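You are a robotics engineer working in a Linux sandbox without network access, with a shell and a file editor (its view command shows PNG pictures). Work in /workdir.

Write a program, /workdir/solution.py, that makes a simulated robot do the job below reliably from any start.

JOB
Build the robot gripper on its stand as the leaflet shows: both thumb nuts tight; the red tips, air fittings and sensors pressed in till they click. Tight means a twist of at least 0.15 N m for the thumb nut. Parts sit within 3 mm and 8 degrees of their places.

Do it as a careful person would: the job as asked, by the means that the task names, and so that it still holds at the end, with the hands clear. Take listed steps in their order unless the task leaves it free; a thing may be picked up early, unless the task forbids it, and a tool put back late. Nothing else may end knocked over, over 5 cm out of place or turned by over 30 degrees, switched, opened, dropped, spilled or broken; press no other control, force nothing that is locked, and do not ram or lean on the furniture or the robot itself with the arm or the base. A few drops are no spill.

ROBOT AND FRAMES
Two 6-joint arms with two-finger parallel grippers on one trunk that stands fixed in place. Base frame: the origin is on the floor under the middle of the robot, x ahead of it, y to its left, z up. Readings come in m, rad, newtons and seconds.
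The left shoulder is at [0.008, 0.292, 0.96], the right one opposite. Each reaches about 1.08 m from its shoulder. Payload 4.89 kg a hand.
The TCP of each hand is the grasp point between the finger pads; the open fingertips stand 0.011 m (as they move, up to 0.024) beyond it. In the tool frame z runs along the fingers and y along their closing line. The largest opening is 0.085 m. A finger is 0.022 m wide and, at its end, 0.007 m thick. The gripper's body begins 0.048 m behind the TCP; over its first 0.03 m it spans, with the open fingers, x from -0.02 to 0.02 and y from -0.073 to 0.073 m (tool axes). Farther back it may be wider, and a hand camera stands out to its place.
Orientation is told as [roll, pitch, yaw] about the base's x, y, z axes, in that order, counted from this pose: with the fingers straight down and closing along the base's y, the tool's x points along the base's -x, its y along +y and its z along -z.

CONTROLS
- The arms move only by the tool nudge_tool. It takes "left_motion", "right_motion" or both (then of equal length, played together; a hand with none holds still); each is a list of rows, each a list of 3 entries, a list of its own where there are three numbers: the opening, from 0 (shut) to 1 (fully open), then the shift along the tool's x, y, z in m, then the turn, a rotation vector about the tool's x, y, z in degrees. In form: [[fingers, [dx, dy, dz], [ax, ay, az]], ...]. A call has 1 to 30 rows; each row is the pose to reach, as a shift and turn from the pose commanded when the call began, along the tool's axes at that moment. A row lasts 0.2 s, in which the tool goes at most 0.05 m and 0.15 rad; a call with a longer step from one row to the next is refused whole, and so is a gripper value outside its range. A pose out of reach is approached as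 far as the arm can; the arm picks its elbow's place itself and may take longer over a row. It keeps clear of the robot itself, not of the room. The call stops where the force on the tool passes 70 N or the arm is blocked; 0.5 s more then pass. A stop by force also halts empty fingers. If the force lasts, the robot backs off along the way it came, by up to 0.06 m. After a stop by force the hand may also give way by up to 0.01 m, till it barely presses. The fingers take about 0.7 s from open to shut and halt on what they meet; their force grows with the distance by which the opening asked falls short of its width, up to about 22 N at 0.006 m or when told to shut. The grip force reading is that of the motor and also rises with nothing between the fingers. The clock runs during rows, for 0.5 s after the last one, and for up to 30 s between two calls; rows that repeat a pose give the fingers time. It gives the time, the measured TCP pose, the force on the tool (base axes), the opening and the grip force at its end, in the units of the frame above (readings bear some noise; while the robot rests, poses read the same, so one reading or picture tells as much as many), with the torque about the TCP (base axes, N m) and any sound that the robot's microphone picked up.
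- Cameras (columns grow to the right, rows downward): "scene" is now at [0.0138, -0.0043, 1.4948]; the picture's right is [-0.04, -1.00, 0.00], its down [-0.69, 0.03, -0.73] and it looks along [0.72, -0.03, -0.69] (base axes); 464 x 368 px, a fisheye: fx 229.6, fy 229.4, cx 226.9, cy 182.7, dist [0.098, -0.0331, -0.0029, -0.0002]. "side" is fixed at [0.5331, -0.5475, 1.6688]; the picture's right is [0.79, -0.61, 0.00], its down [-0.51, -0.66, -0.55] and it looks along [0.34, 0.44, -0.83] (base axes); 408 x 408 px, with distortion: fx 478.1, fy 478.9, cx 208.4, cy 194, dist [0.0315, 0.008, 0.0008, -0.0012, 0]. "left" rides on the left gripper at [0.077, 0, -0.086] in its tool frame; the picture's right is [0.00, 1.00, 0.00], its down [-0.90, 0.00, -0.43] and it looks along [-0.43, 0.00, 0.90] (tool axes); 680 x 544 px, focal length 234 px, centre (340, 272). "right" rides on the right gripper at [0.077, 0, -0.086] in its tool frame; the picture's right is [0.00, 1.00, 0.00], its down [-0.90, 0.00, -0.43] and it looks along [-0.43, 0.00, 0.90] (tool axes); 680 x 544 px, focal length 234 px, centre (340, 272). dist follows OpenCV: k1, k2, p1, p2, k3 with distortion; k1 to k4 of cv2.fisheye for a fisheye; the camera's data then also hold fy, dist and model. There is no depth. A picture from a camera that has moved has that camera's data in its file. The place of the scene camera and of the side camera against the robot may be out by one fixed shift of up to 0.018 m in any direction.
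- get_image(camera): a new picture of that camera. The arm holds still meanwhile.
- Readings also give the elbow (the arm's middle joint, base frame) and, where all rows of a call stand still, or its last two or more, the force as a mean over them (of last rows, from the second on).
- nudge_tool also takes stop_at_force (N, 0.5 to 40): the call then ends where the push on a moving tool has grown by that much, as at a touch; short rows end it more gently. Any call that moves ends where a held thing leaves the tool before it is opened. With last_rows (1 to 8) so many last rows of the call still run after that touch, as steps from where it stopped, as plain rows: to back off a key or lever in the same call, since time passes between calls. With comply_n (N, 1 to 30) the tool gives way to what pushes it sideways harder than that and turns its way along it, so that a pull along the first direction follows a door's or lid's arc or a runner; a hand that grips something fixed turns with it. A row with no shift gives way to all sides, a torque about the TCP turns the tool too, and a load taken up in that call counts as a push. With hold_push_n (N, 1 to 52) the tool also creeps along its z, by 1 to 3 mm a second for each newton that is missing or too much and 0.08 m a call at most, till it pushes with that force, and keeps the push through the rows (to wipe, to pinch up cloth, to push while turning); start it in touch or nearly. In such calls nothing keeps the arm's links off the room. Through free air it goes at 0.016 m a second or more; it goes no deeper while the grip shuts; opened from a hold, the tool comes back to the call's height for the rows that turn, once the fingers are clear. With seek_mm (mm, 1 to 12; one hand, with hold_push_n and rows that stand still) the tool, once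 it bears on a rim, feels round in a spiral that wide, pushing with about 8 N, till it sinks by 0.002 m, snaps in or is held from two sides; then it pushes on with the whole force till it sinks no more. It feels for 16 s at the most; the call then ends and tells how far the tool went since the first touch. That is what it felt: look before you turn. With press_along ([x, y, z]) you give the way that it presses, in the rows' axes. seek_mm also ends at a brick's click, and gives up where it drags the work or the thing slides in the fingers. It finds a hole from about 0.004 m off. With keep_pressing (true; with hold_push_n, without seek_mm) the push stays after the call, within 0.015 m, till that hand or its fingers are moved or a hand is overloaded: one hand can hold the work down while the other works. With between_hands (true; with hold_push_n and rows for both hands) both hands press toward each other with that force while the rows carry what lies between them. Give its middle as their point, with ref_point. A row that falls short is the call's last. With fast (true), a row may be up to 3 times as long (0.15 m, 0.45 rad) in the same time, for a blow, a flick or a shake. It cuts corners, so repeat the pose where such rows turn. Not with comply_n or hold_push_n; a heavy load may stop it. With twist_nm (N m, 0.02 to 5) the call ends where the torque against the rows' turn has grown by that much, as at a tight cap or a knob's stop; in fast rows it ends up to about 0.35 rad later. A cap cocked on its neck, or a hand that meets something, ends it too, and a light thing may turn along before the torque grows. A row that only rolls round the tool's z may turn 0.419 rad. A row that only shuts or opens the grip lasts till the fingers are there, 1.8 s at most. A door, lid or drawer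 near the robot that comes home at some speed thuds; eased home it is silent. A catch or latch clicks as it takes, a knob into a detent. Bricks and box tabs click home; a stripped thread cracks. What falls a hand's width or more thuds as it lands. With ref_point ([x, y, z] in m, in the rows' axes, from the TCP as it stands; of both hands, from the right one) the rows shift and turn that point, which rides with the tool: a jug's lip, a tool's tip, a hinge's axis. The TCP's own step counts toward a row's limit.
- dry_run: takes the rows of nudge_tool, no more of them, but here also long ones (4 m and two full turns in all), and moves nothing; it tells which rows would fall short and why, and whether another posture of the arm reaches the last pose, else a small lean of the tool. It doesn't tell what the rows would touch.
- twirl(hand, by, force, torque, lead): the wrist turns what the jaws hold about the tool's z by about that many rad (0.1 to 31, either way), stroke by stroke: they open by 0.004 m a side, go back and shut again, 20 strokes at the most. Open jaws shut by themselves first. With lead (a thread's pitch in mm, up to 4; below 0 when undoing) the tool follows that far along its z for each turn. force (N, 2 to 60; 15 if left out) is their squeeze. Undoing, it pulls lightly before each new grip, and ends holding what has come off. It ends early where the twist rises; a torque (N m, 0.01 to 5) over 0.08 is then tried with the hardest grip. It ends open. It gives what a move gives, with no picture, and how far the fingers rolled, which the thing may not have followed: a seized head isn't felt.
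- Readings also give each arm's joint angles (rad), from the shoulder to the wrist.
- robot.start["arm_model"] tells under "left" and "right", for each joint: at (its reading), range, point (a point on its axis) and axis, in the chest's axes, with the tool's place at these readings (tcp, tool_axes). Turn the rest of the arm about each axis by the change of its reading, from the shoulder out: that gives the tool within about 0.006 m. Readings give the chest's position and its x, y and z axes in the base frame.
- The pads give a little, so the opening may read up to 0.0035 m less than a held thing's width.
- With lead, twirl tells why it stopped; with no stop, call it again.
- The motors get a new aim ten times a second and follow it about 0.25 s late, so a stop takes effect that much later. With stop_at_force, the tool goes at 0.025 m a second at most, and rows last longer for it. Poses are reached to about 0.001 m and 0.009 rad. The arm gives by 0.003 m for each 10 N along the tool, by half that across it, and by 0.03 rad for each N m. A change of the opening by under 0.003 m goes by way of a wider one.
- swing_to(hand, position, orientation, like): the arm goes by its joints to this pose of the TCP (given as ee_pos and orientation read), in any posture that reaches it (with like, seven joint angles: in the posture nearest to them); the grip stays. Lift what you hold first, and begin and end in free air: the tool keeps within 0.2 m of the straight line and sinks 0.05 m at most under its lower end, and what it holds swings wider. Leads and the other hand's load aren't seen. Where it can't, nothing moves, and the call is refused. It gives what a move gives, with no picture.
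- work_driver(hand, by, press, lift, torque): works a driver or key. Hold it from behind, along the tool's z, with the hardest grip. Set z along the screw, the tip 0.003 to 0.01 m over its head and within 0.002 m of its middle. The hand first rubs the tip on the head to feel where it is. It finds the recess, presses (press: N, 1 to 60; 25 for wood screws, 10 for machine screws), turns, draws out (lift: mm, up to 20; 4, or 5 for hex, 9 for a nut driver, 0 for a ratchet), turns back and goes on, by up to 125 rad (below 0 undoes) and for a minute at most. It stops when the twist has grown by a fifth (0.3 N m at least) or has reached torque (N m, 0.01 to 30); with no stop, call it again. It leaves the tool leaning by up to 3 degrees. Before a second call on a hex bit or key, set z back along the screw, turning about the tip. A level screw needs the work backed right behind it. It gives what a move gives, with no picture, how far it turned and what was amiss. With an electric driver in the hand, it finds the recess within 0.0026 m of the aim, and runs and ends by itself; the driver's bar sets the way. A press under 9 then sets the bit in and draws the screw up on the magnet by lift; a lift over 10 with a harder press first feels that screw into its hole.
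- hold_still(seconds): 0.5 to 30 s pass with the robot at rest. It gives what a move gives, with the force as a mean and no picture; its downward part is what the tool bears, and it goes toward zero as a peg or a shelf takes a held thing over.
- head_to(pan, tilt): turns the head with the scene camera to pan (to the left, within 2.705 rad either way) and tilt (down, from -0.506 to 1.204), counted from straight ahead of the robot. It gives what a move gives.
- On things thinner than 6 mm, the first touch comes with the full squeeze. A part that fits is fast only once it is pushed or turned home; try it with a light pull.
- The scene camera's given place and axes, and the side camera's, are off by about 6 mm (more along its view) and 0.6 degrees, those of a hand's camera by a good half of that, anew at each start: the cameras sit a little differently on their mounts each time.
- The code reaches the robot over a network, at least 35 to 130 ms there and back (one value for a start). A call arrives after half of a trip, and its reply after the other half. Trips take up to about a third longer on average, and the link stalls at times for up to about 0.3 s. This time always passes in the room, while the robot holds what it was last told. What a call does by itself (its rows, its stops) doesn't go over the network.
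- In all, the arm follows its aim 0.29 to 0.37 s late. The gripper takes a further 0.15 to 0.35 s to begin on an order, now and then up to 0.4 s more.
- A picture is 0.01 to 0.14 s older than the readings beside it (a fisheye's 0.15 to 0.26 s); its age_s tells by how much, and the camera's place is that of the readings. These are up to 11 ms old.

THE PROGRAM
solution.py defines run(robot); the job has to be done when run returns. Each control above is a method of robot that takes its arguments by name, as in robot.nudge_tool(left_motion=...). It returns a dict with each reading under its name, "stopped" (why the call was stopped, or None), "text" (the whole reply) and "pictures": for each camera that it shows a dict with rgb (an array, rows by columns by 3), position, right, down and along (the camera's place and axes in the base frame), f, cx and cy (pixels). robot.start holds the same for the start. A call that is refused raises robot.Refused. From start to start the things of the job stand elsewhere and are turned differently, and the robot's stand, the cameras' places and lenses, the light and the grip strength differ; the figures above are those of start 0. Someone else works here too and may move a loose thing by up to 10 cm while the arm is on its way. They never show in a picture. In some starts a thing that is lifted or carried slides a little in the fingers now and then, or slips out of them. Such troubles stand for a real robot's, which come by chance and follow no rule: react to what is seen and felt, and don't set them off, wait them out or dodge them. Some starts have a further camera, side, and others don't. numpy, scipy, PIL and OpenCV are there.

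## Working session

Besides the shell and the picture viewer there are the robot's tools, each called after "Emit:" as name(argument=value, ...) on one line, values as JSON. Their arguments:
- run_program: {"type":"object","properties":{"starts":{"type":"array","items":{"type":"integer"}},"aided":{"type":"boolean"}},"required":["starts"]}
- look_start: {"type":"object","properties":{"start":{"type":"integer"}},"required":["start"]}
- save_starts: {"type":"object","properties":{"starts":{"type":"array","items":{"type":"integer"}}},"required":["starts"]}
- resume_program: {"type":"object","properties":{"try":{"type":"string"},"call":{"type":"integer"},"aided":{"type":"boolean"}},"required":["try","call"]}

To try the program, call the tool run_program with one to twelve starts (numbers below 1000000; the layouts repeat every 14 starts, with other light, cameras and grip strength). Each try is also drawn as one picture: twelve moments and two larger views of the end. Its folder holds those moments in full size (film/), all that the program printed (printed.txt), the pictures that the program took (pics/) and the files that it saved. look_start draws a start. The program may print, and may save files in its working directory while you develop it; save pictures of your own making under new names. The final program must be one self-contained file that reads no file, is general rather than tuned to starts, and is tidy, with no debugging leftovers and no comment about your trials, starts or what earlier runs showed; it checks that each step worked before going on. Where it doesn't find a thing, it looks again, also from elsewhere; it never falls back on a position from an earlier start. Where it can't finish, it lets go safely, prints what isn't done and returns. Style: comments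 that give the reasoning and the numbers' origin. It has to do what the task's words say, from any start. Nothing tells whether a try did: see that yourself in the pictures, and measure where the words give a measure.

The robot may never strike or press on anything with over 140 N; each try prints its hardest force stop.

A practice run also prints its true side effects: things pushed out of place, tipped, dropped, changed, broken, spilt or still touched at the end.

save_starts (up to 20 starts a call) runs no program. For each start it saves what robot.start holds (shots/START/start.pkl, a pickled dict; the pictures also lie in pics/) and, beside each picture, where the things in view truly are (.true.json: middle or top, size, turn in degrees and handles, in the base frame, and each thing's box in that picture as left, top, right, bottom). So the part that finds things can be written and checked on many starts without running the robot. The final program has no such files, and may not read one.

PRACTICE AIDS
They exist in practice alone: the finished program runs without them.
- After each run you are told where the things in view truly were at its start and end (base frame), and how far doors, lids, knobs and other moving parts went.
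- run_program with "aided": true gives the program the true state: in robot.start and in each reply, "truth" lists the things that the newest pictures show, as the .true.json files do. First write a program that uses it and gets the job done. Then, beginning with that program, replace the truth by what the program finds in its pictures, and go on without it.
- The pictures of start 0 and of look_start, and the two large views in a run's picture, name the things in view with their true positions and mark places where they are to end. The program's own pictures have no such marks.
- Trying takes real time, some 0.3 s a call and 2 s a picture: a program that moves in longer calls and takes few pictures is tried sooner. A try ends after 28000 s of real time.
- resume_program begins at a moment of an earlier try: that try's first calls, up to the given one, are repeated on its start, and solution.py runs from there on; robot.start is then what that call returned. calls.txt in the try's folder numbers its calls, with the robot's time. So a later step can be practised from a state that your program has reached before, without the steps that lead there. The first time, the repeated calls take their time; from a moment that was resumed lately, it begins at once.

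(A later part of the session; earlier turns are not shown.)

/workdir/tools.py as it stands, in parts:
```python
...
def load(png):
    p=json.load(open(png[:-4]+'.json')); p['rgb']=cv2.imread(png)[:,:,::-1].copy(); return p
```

```bash
cd /workdir && cat vis0.py m1.py m2.py s2.py
```

```text
import math, numpy as np, cv2, pickle
from scipy.spatial.transform import Rotation as Rot
MM=1e-3
def frame(R=np.eye(3),p=(0,0,0)):
    T=np.eye(4); T[:3,:3]=R; T[:3,3]=p; return T
def spin(w): return cv2.Rodrigues(np.asarray(w,float))[0]
def flat(x,y,z,yaw=0.): return frame(spin([0,0,yaw]),(x,y,z))
def twist(v): return frame(spin(v[3:6]),v[:3])
def apply(T,X): return X@T[:3,:3].T+T[:3,3]
inv=np.linalg.inv
def rect(x0,x1,y0,y1): return np.array([[x0,y0],[x1,y0],[x1,y1],[x0,y1]],float)
def ngon(x,y,r,n):
    a=np.arange(n)*2*np.pi/n; return np.stack([x+r*np.cos(a),y+r*np.sin(a)],1)
class Shape:
    def __init__(s,step=1.5):
        s.step=step; s.P=np.zeros((0,3)); s.T=np.zeros((0,3)); s.planes=[]; s.rounds=[]; s.fix=None
    def line(s,a,b,n=None):
        a=np.array(a,float); b=np.array(b,float); L=np.linalg.norm(b-a)
        n=n or max(1,int(L/s.step)); k=(np.arange(n)+.5)/n
        s.P=np.vstack([s.P,(a+k[:,None]*(b-a))*MM]); s.T=np.vstack([s.T,np.tile((b-a)/L,(n,1))]); return s
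    def loop(s,poly,z):
        for a,b in zip(poly,np.roll(poly,-1,0)): s.line([*a,z],[*b,z])
        return s
    def ring(s,x,y,d,z):
        n=max(16,int(np.pi*d/s.step)); a=np.arange(n)*2*np.pi/n
        s.P=np.vstack([s.P,np.stack([x+d/2*np.cos(a),y+d/2*np.sin(a),0*a+z],1)*MM]); s.T=np.vstack([s.T,np.stack([-np.sin(a),np.cos(a),0*a],1)]); return s
    def solid(s,poly,z0,z1):
        e=np.roll(poly,-1,0)-poly; n=np.stack([e[:,1],-e[:,0],0*e[:,0]],1); n/=np.linalg.norm(n,axis=1)[:,None]
        pl=np.vstack([np.c_[n,(n[:,:2]*poly).sum(1)],[0,0,1,z1],[0,0,-1,-z0]]); pl[:,3]=(pl[:,3]-.25)*MM
        s.planes.append(pl); return s
    def box(s,x0,x1,y0,y1,z0,z1,foot=True):
        poly=rect(x0,x1,y0,y1); s.solid(poly,z0,z1).loop(poly,z1)
        if foot:
            s.loop(poly,z0)
            for a in poly: s.line([*a,z0],[*a,z1])
        return s
    def rod(s,x,y,d,z0,z1,foot=True):
        s.solid(ngon(x,y,d/2,12),z0,z1).ring(x,y,d,z1); s.rounds.append((x,y,d/2,z0,z1))
        if foot: s.ring(x,y,d,z0)
        return s
    def hidden(s,P,eye):
        h=np.zeros(len(P),bool)
        for pl in s.planes:
            a=P@pl[:,:3].T-pl[:,3]; b=pl[:,:3]@eye-pl[:,3]
            with np.errstate(divide='ignore',invalid='ignore'): t=a/(a-b)
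            h|=~((a>0)&(b>0)).any(1)&(np.where((a>0)&(b<=0),t,0).max(1)<np.where((a<=0)&(b>0),t,1).min(1))
        return h
    def all_edges(s,eye):
        P=[s.P];T=[s.T]
        for x,y,r,z0,z1 in s.rounds:
            d=eye[:2]/MM-[x,y]; L=np.hypot(*d); n=max(1,int((z1-z0)/s.step)); z=z0+(z1-z0)*(np.arange(n)+.5)/n
            for sg in (-1,1):
                a=math.atan2(d[1],d[0])+sg*math.acos(min(1,r/L))
                P.append(np.stack([0*z+x+r*np.cos(a),0*z+y+r*np.sin(a),z],1)*MM); T.append(np.tile([0,0,1.],(n,1)))
        return np.vstack(P),np.vstack(T)
    def edges(s,eye):
        P,T=s.all_edges(eye); k=~s.hidden(P,eye); return P[k],T[k]
class View:
    def __init__(s,p,cal=None):
        s.rgb=p['rgb']; s.f=p['f']; s.c=np.array([p['cx'],p['cy']]); s.cal=np.zeros(7) if cal is None else cal
        R=np.stack([p['right'],p['down'],p['along']],1); s.told=frame(Rot.from_matrix(R).as_matrix(),p['position'])
        if 'tcp' in p:
            s.tool=frame(Rot.from_euler('xyz',p['ori']).as_matrix()@np.diag([-1.,1,-1]),p['tcp'])
            s.told=s.tool@frame(spin([-0.3487,-0.3505,1.5428]),[0.077,0,-0.086])
        s.img=cv2.GaussianBlur(np.sqrt(s.rgb.astype(np.float32)+4),(0,0),.6)
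        s.mask=np.ones(s.rgb.shape[:2],bool); s.mask[440:]=False; s.mask[315:,:265]=False; s.mask[315:,415:]=False
    def pose(s,cal=None): return s.told@twist(s.cal if cal is None else cal)
    def project(s,X,cal=None):
        cal=s.cal if cal is None else cal
        C=s.pose(cal); c=(X-C[:3,3])@C[:3,:3]
        q=c[...,:2]/np.maximum(c[...,2:],1e-3)
        if len(cal)>7: q=q*(1+cal[9]*(q**2).sum(-1,keepdims=True))*[1,1+cal[10]]+cal[7:9]
        return q*s.f*(1+cal[6])+s.c-.5
    def ok(s,uv):
        u,v=np.round(uv).astype(int).T; k=(u>3)&(u<676)&(v>3)&(v<540); k[k]=s.mask[v[k],u[k]]; return k
    def normals(s,X,T):
        uv=s.project(X); t=s.project(X+T*1e-4)-uv; t/=np.linalg.norm(t,axis=1)[:,None]+1e-12
        return uv,np.stack([-t[:,1],t[:,0]],1)
    def seek(s,uv,n,reach):
        o=np.arange(-reach-1,reach+1.01,.5); t=np.stack([n[:,1],-n[:,0]],1); prof=0
        for k in (-1,0,1):
            q=(uv[:,None]+o[None,:,None]*n[:,None]+k*t[:,None]).astype(np.float32)
            prof=prof+cv2.remap(s.img,q[...,0],q[...,1],cv2.INTER_LINEAR)/3
        g=np.linalg.norm(prof[:,2:]-prof[:,:-2],axis=2); o=o[1:-1]
        pk=(g[:,1:-1]>=g[:,:-2])&(g[:,1:-1]>=g[:,2:])
        sc=np.where(pk,g[:,1:-1]/(g[:,1:-1]+.6),0)*np.exp(-.5*(o[1:-1]/reach)**2)
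        i=sc.argmax(1)+1; r=np.arange(len(i)); a,b,c=g[r,i-1],g[r,i],g[r,i+1]
        off=o[i]+.25*(a-c)/np.minimum(a-2*b+c,-1e-6)
        return off,np.where(sc.max(1)>0,b**2/(b**2+.3**2),0)
def solve(build,x0,prior,views,reaches,verbose=False):
    """build(x)->(list of (shape,T,viewidx), cal or None); free shape dims allowed."""
    x=np.array(x0,float); x0=x.copy(); prior=np.array(prior,float)
    for reach in reaches:
        items,cal=build(x); M=[]
        for j,(sh,T,idx) in enumerate(items):
            for i in idx:
                v=views[i]
                if cal is not None: v.cal=cal
                eye=apply(inv(T),v.pose()[:3,3]); P,Tn=sh.all_edges(eye); k=~sh.hidden(P,eye)
                uv,n=v.normals(apply(T,P),Tn@T[:3,:3].T); k&=v.ok(uv)
                if not k.any(): continue
                off,w=v.seek(uv[k],n[k],reach); M.append((j,v,eye,k,uv[k]+off[:,None]*n[k],n[k],w,len(P)))
        def res(x):
            items,cal=build(x); out=[]
            for j,v,eye,k,q,n,w,N in M:
                P=items[j][0].all_edges(eye)[0]
                if len(P)!=N: return None
                out.append(((v.project(apply(items[j][1],P[k]),cal)-q)*n).sum(1))
            return np.concatenate(out)
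        w0=np.concatenate([m[6] for m in M]); r=res(x); J=[]
        for i in range(len(x)):
            for sg in (1,-1):
                d=np.zeros(len(x)); d[i]=sg*prior[i]*1e-4; r2=res(x+d)
                if r2 is not None: break
            J.append((r2-r)/d[i] if r2 is not None else 0*r)
        J=np.array(J).T; dx=np.zeros(len(x))
        for it in range(8):
            e=r+J@dx; w=w0/(1+(e/max(.4,reach/4))**2)
            H=J.T@(w[:,None]*J)+np.diag(1/prior**2)
            dx=np.linalg.solve(H,-J.T@(w*r)-(x-x0)/prior**2)
        x=x+dx; e=r+J@dx
        if verbose: print(reach,len(r),'medabs',np.round(np.median(np.abs(e[w0>.5])),3),'inl',np.round((w0*(np.abs(e)<.7)).mean(),2))
    return x,np.sqrt(np.diag(inv(H)))
def draw(v,items,scale=3,half=None):
    pts=[]
    for sh,T in items:
        P,_=sh.edges(apply(inv(T),v.pose()[:3,3])); pts.append(v.project(apply(T,P)))
    pts=np.vstack(pts); c=(pts.min(0)+pts.max(0))/2; half=half or int((pts.max(0)-pts.min(0)).max()/2+8)
    scale=scale if scale<20 else scale/(2*half)
    A=np.array([[scale,0,scale*(half-c[0])],[0,scale,scale*(half-c[1])]]); n=int(round(2*half*scale))
    im=cv2.warpAffine((255*(v.rgb/255.)**.7).astype(np.uint8),A,(n,n),flags=cv2.INTER_CUBIC)
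    for q in pts@A[:,:2].T+A[:,2]: cv2.circle(im,(int(q[0]*16),int(q[1]*16)),14,(255,0,255),-1,cv2.LINE_AA,4)
    return im
def sheet(name,ims,cols):
    ims=list(ims)+[ims[0]*0]*(-len(ims)%cols)
    cv2.imwrite(name,np.vstack([np.hstack(ims[i:i+cols]) for i in range(0,len(ims),cols)])[:,:,::-1])
from vis0 import *
import sys
np.set_printoptions(suppress=True,precision=4,linewidth=170)
log=pickle.load(open('runs/007_start4/log.pkl','rb'))
V=[View(p) for p in log]
def stand():
    s=Shape(2.5).box(-84.3,84.3,-54.4,54.4,0,9.4,foot=False).box(-57.6,57.6,-27.65,27.65,10,29.5,foot=False)
    for a in (-1,1):
        s.ring(a*22,0,11.05,29.5).rod(a*47,0,5.75,30,102.2,foot=False)
        for b in (-1,1): s.ring(a*76,b*46,8.75,13).ring(a*76,b*46,4.2,13)
    return s
def score(sh,T,idx):
    t=0
    for i in idx:
        v=V[i]; P,Tn=sh.edges(apply(inv(T),v.pose()[:3,3])); uv,n=v.normals(apply(T,P),Tn@T[:3,:3].T); k=v.ok(uv)
        off,w=v.seek(uv[k],n[k],2); t+=(w*np.exp(-off**2)).mean()/len(idx)
    return t
if __name__=='__main__':
  sh=stand(); cals={}
  for side,idx in (('right',range(6)),('left',range(24,30))):
    best=None
    for x0 in (0.86,0.875):
      for y0 in (0.0,0.02,0.04):
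        x,sd=solve(lambda x:([(sh,flat(*x[:4]),idx)],x[4:]),np.r_[x0,y0,0.74,-np.pi/2,np.zeros(7)],np.r_[.02,.02,1e-5,.05,[.005]*3,[.01]*3,.003],V,[14,10,8,6,4,3,2,2])
        sc=score(sh,flat(*x[:4]),idx)
        if best is None or sc>best[0]: best=(sc,x,sd)
    print(side,*best); cals[side]=best[1][4:]
  pickle.dump(cals,open('cal7.pkl','wb'))
from s2 import *
def finger(d):
    a,y0,y1,h,b,c0,c1,H=d
    return Shape(1.13).box(-a,a,y0,y1,0,h).box(-b,b,c0,c1,h,H)
def rack(d):
    L,y0,y1,h,p0,p1,q0,H=d
    return Shape(1.13).box(-L,L,y0,y1,0,h).box(p0,p1,q0,y1,h,H)
def housing(d):
    L,W,h,l,H,px,py,ix,iy,hx,hd,ox,oy,r1,r2,r3,r4,pd,pz,iz=d
    s=Shape(1.63).box(-L,L,-W,W,0,h,foot=False).box(-l,l,-W,W,h,H,foot=False)
    s.loop(rect(-px,px,-py,py),H)
    for a in (-1,1):
        s.loop(rect(a*ix,a*px,-iy,iy),iz).ring(a*hx,0,hd,H)
        s.ring(a*ox,a*oy,r1,h+.1).ring(a*ox,a*oy,r2,h+.1).ring(a*ox,-a*oy,r3,h+.1).ring(a*ox,-a*oy,r4,h+.1)
    return s.ring(0,0,pd,pz)
def adapter(d):
    L,W,h,hx,hd,dx,dd=d
    s=Shape(1.63).box(-L,L,-W,W,0,h,foot=False)
    for a in (-1,1): s.ring(a*hx,0,hd,h).ring(a*dx,0,dd,h)
    return s
def cover(d):
    L,W,h,hx,hd,cd,x0,x1,y0,y1=d
    s=Shape(1.63).box(-L,L,-W,W,12,h,foot=False).ring(0,0,cd,h)
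    for a in (-1,1): s.ring(a*hx,0,hd,h).loop(a*rect(x0,x1,y0,y1),h)
    return s
def nut(d): return Shape(1.13).rod(0,0,d[0],d[1],d[2]).ring(0,0,d[3],d[2])
def pinion(d): return Shape(1.13).rod(0,0,d[0],0,d[1]).rod(0,0,d[2],d[1],d[3]).ring(0,0,d[4],d[3])
def tip(d): return Shape(1.13).box(-d[0],d[0],-d[1],d[1],0,d[2])
def dowel(d): return Shape(1.13).rod(0,0,d[0],0,d[1])
def fitting(d): return Shape(1.13).rod(0,0,d[0],0,d[1]).rod(0,0,d[2],d[1],d[3]).rod(0,0,d[4],d[3],d[5]).rod(0,0,d[6],d[5],d[7]).ring(0,0,d[8],d[7])
def sensor(d): return Shape(1.13).rod(0,0,d[0],0,d[1]).rod(0,0,d[2],d[1],d[3]).rod(0,0,d[4],d[3],d[5]).rod(0,0,d[6],d[5],d[7])
jobs=[(finger,[12,-17,17,20,4.5,-17,-1,60],(0.721,-0.116,-175),(6,7,8,50)),
(rack,[32,-6,6.5,12,12,27,-5.5,34],(0.711,0.243,-173),(43,44,45,90)),
(housing,[88,28,22,58,34,33,22,11,9,47,7.5,74,14,20,12,17,8,5,36,34],(0.928,0.311,-169),(30,31,32,33)),
(adapter,[58,28,14,47,7.5,22,11],(0.841,0.18,79),(34,35,36,37)),
(cover,[58,28,20,47,7.5,13,7,31,8,22],(0.732,0.145,-85),(38,39,40,41)),
(nut,[21,5,18,6],(0.695,-0.193,0),(9,10,11,60)),
(pinion,[19,10,12,20,6],(0.798,0.28,0),(46,47,48,49,85)),
(tip,[8.5,11.5,22],(0.781,-0.001,-17),(12,13,14,55)),
(dowel,[10,28],(0.738,-0.379,0),(21,22,23,75)),
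(fitting,[7,13,15,19,12,33,14,38,6],(0.743,-0.297,0),(15,16,17,65)),
(sensor,[11,18,17,22,12,33,14,48],(0.847,-0.157,0),(18,19,20,70))]
ims=[]
for f,d,(x,y,a),idx in jobs:
    pr=np.r_[.001,.001,.02,[1.5]*len(d)]
    X,sd=solve(lambda X:([(f(X[3:]),flat(X[0],X[1],0.74,X[2]),idx)],None),np.r_[x,y,np.radians(a),d],pr,V,[5,4,3,3,2,2,1.5,1.5])
    print(f.__name__,((X[:2]-[x,y])*1e3).round(1),round(np.degrees(X[2]),1),X[3:].round(1))
    ims+=[draw(V[i],[(f(X[3:]),flat(X[0],X[1],0.74,X[2]))],450 if f in (housing,cover) else 300) for i in (idx[0],idx[1])]
sheet('v/a.png',[im for im in ims if len(im)==300],6); sheet('v/b.png',[im for im in ims if len(im)==450],4)
from m1 import *
cals=pickle.load(open('cal7.pkl','rb'))
for v,p in zip(V,log): v.cal=cals[p['side']]
def crop(v,X,h,n=440):
    c=v.project(np.array(X)); A=np.array([[n/2/h,0,0],[0,n/2/h,0]]); A[:,2]=A[0,0]*(h-c)
    return cv2.warpAffine((255*(v.rgb/255.)**.7).astype(np.uint8),A,(n,n),flags=cv2.INTER_CUBIC)
if __name__=='__main__':
    sheet('v/a.png',[crop(V[i],[0.721,-0.116,0.775],60) for i in (6,7,8,50)]+[crop(V[i],[0.711,0.243,0.757],60) for i in (42,43,44,45)]+[crop(V[i],[0.928,0.311,0.76],130) for i in (30,31,32,33)],4)
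```

View /workdir/runs/008_start7/film.png

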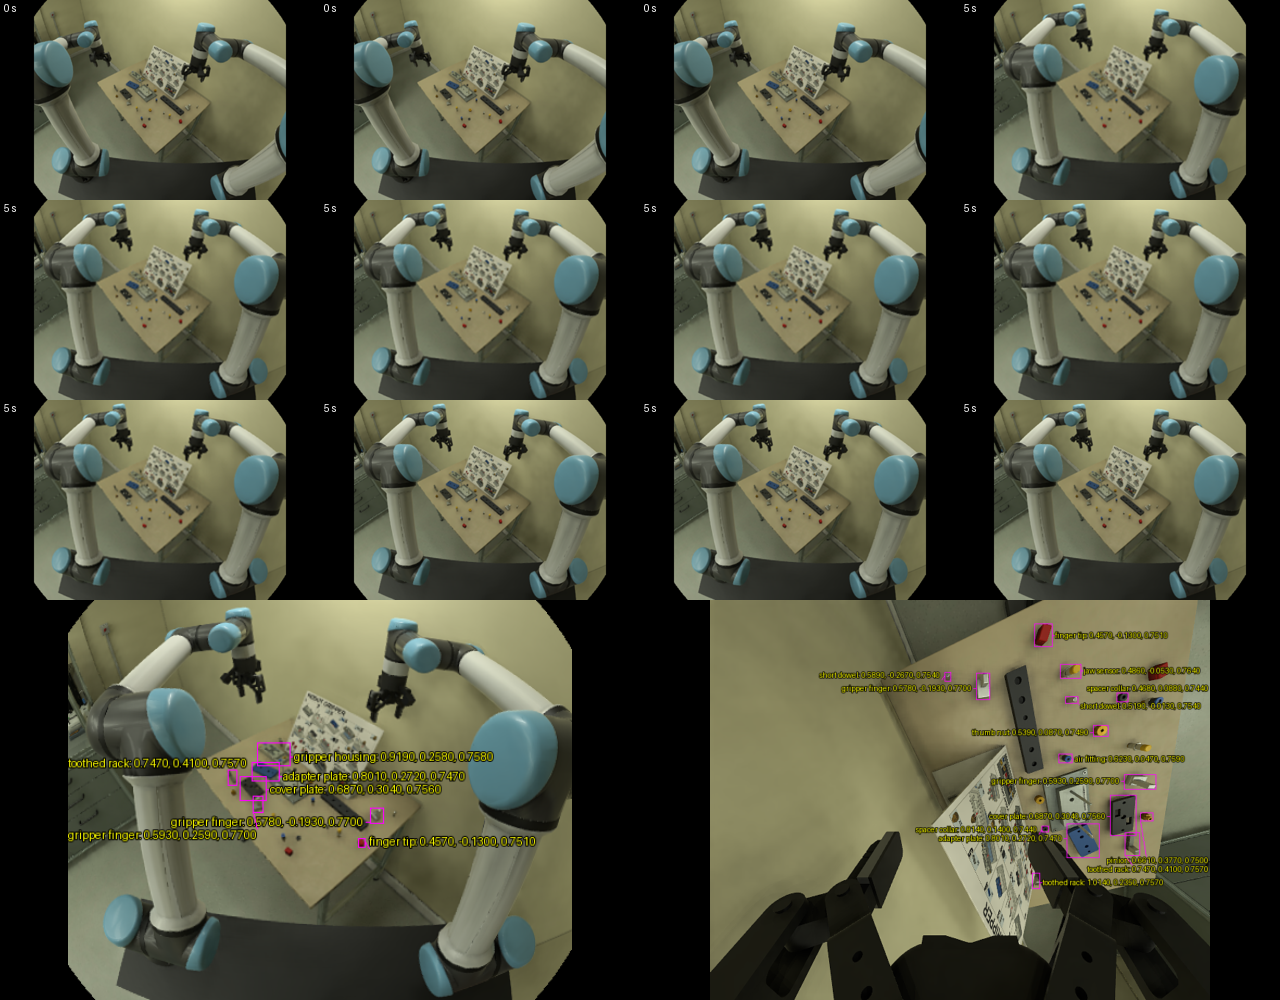

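```bash
cd /workdir && cat runs/008_start7/printed.txt; cat runs/008_start7/calls.txt | cut -c1-600; ls runs/008_start7 runs/008_start7/*; python3 -c "
import pickle,numpy as np
for i in range(14):
    s=pickle.load(open(f'shots/{i}/start.pkl','rb'))
    print(i,s['left_ee_pos'],s['left_orientation'],s['right_ee_pos'],s['right_orientation'],s['chest position'],s['head pan, tilt'],list(s['pictures']))
s=pickle.load(open(f'shots/7/start.pkl','rb'))
print(s['right_joint angles']);print(s['arm_model'])
"
```

```text
right go [ 0.8 -0.2  1.1] -> [0.7143, -0.1795, 1.0913] [0.004, 0.005, 0.428] stopped in row 6 (right hand): the arm was blocked; the commanded pose is now the measured one []
left go [0.8  0.28 1.1 ] -> [0.8012, 0.2797, 1.1012] [-0.002, -0.002, -0.597] None []
1 2.6 s nudge_tool
2 5.1 s nudge_tool
3 5.2 s get_image
4 5.2 s get_image
runs/008_start7/calls.txt
runs/008_start7/film.png
runs/008_start7/log.pkl
runs/008_start7/printed.txt
runs/008_start7/solution.py

runs/008_start7:
calls.txt
film
film.png
log.pkl
pics
printed.txt
solution.py

runs/008_start7/film:
00_0s.png
01_0s.png
02_0s.png
03_5s.png
04_5s.png
05_5s.png
06_5s.png
07_5s.png
08_5s.png
09_5s.png
10_5s.png
11_5s.png

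runs/008_start7/pics:
000_left.json
000_left.png
000_right.json
000_right.png
000_scene.json
000_scene.png
000_side.json
000_side.png
004_right.json
004_right.png
005_left.json
005_left.png
0 [0.5554, 0.0756, 1.0703] [0.0, 0.0, 0.0] [0.469, -0.3062, 1.1227] [0.0, 0.0, 0.0] [0.0002, -0.0001, 0.96] [-0.044, 0.759] ['scene', 'right', 'left', 'side']
1 [0.675, 0.3512, 1.0504] [0.0, 0.0, 0.0] [0.5352, -0.2643, 1.121] [0.0, 0.0, 0.0] [0.0, 0.0001, 0.9601] [0.07, 0.75] ['scene', 'right', 'left', 'side']
2 [0.6468, 0.2945, 1.1144] [0.0, 0.0, 0.0] [0.5122, -0.2272, 1.1228] [0.002, 0.0, 0.0] [0.0, -0.0, 0.9601] [0.473, 0.902] ['scene', 'right', 'left', 'side']
3 [0.5569, 0.4095, 1.0756] [0.001, 0.0, 0.0] [0.5466, -0.1238, 1.1208] [0.0, 0.0, 0.0] [0.0, -0.0001, 0.96] [0.007, 0.862] ['scene', 'right', 'left', 'side']
4 [0.5544, 0.0826, 1.0965] [0.0, 0.0, 0.0] [0.5151, -0.3991, 1.0892] [-0.002, 0.0, 0.0] [-0.0001, 0.0001, 0.96] [-0.131, 0.806] ['scene', 'right', 'left', 'side']
5 [0.5623, 0.2746, 1.0625] [0.0, 0.0, 0.0] [0.5766, -0.2057, 1.0908] [0.0, 0.0, 0.0] [-0.0, -0.0, 0.9598] [0.042, 0.745] ['scene', 'right', 'left', 'side']
6 [0.509, 0.2348, 1.0219] [0.0, 0.0, 0.0] [0.5318, -0.1767, 1.1121] [0.002, -0.002, 0.0] [0.0001, 0.0002, 0.96] [0.154, 0.949] ['scene', 'right', 'left', 'side']
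7 [0.6764, 0.4192, 1.044] [0.0, 0.0, 0.0] [0.5369, -0.1611, 1.0622] [0.0, 0.0, 0.0] [0.0001, -0.0, 0.96] [0.058, 0.859] ['scene', 'right', 'left', 'side']
8 [0.6823, 0.3361, 1.022] [0.0, 0.0, 0.0] [0.5231, -0.2003, 1.0705] [0.002, 0.0, 0.0] [0.0, -0.0001, 0.96] [0.134, 0.326] ['scene', 'right', 'left', 'side']
9 [0.655, 0.3654, 1.0527] [0.0, 0.0, 0.0] [0.6308, -0.1706, 1.0891] [0.0, 0.0, 0.0] [0.0002, -0.0, 0.96] [-0.26, 0.534] ['scene', 'right', 'left', 'side']
10 [0.5133, 0.2255, 1.0645] [0.0, 0.0, 0.002] [0.6242, -0.2756, 1.1121] [0.0, 0.0, 0.0] [-0.0001, 0.0, 0.9599] [0.033, 0.808] ['scene', 'right', 'left', 'side']
11 [0.5263, 0.193, 1.1067] [0.0, 0.0, 0.0] [0.6308, -0.2488, 1.1017] [0.0, 0.0, 0.0] [-0.0001, 0.0, 0.9601] [-0.218, 0.998] ['scene', 'right', 'left', 'side']
12 [0.5137, 0.2244, 1.0821] [0.0, 0.0, 0.0] [0.5227, -0.2014, 1.0851] [0.002, 0.002, 0.0] [0.0, 0.0001, 0.96] [0.225, 0.956] ['scene', 'right', 'left', 'side']
13 [0.5114, 0.2291, 1.0583] [0.0, 0.0, 0.0] [0.6732, -0.2462, 1.031] [0.0, 0.0, 0.0] [0.0001, 0.0001, 0.9601] [-0.009, 0.822] ['scene', 'right', 'left', 'side']
[0.248, 0.098, 0.0, 1.674, 1.773, 1.571, 0.248]
{'left': {'at': [-0.21799, 0.28239, 0.0, 1.49976, 1.78216, 1.5708, -0.21817], 'range': [[-2.96706, 2.96706], [-1.65806, 1.95477], [0.0, 0.0], [0.03491, 2.86234], [-1.15192, 4.76475], [-2.96706, 2.96706], [-3.05433, 3.05433]], 'point': [[0.06, 0.42, 0.0], [0.0898, 0.2853, 0.0], [0.0898, 0.2853, 0.0], [0.1771, 0.4388, 0.4082], [0.5514, 0.5217, 0.3259], [0.5788, 0.3977, 0.3259], [0.6765, 0.4193, 0.2259]], 'axis': [[0.0, 0.0, -1.0], [-0.2163, 0.9763, 0.0], [0.0, 0.0, 0.0], [-0.2163, 0.9763, 0.0], [0.2163, -0.9763, 0.0], [0.9763, 0.2163, 0.0], [0.0, 0.0, 1.0]], 'slides': [False, False, False, False, False, False, False], 'tcp': [0.6765, 0.4193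, 0.0839], 'tool_axes': [[-1.0, 0.0002, 0.0], [0.0002, 1.0, 0.0], [0.0, 0.0, -1.0]]}, 'right': {'at': [0.24766, 0.09844, 0.0, 1.67464, 1.77308, 1.5708, 0.24749], 'range': [[-2.96706, 2.96706], [-1.65806, 1.95477], [0.0, 0.0], [0.03491, 2.86234], [-1.15192, 4.76475], [-2.96706, 2.96706], [-3.05433, 3.05433]], 'point': [[0.06, -0.42, 0.0], [0.0262, -0.2862, 0.0], [0.0262, -0.2862, 0.0], [0.0988, -0.403, 0.4229], [0.4711, -0.3089, 0.3442], [0.4399, -0.1857, 0.3442], [0.5369, -0.1612, 0.2442]], 'axis': [[0.0, 0.0, 1.0], [-0.2451, 0.9695, 0.0], [0.0, 0.0, 0.0], [-0.2451, 0.9695, 0.0], [0.2451, -0.9695, 0.0], [-0.9695, -0.2451, -0.0001], [0.0, 0.0001, -1.0]], 'slides': [False, False, False, False, False, False, False], 'tcp': [0.5369, -0.1612, 0.1022], 'tool_axes': [[-1.0, 0.0, 0.0], [0.0, 1.0, 0.0001], [0.0, 0.0001, -1.0]]}}
```

```bash
cd /workdir && python3 -c "
import cv2,numpy as np
a=cv2.imread('runs/008_start7/pics/004_right.png');b=cv2.imread('runs/008_start7/pics/005_left.png')
c=cv2.resize(cv2.imread('runs/008_start7/pics/000_side.png'),(544,544)); d=cv2.imread('runs/008_start7/film/11_5s.png'); print(d.shape)
d=cv2.resize(d,(816,int(d.shape[0]*816/d.shape[1])))[:544]
if d.shape[0]<544: d=np.vstack([d,np.zeros((544-d.shape[0],816,3),np.uint8)])
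cv2.imwrite('v/a.png',np.vstack([np.hstack([a,b]),np.hstack([c,d])]))
"; cat runs/008_start7/pics/000_side.json
```

```text
(400, 640, 3)
{"position": [0.1384, 0.0219, 1.6672], "right": [0.1767, -0.9843, 0.0], "down": [-0.8314, -0.1492, -0.5353], "along": [0.5268, 0.0946, -0.8447], "f": 434.1, "cx": 208.4, "cy": 194.0, "fy": 434.8, "dist": [0.0315, 0.008, 0.0008, -0.0012, 0], "model": "radial", "age_s": 0.086}
```

View /workdir/v/a.png

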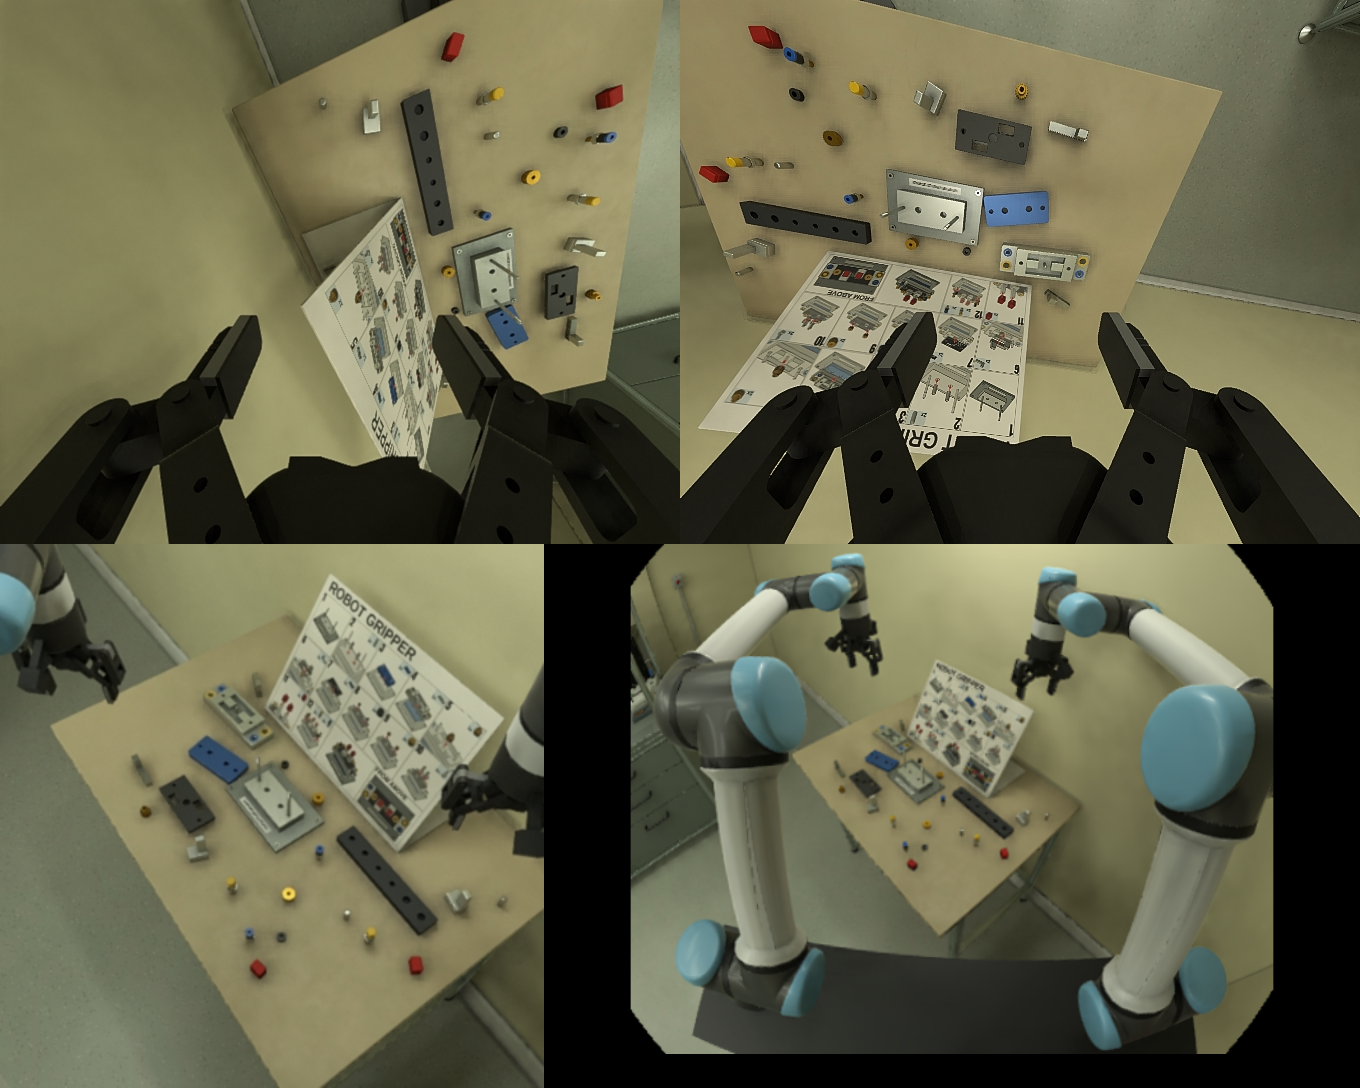

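```bash
cd /workdir && python3 -c "
import cv2,numpy as np,pickle
ims=[]
for i in range(14):
    s=pickle.load(open(f'shots/{i}/start.pkl','rb'))
    im=s['pictures']['side']['rgb'].copy(); im=cv2.resize(im,(380,380)); cv2.putText(im,str(i),(5,25),0,.9,(255,0,255),2); ims.append(im)
ims+=[ims[0]*0]*1
cv2.imwrite('v/a.png',np.vstack([np.hstack(ims[i:i+5]) for i in range(0,15,5)])[:,:,::-1])
ims=[]
for i in range(14):
    s=pickle.load(open(f'shots/{i}/start.pkl','rb'))
    for k in ('left','right'):
        im=s['pictures'][k]['rgb'].copy(); im=cv2.resize(im,(320,256),interpolation=cv2.INTER_AREA); cv2.putText(im,str(i)+k[0],(5,25),0,.9,(255,0,255),2); ims.append(im)
ims+=[ims[0]*0]*2
cv2.imwrite('v/b.png',np.vstack([np.hstack(ims[i:i+6]) for i in range(0,30,6)])[:,:,::-1])
"
```

```text
(no output)
```

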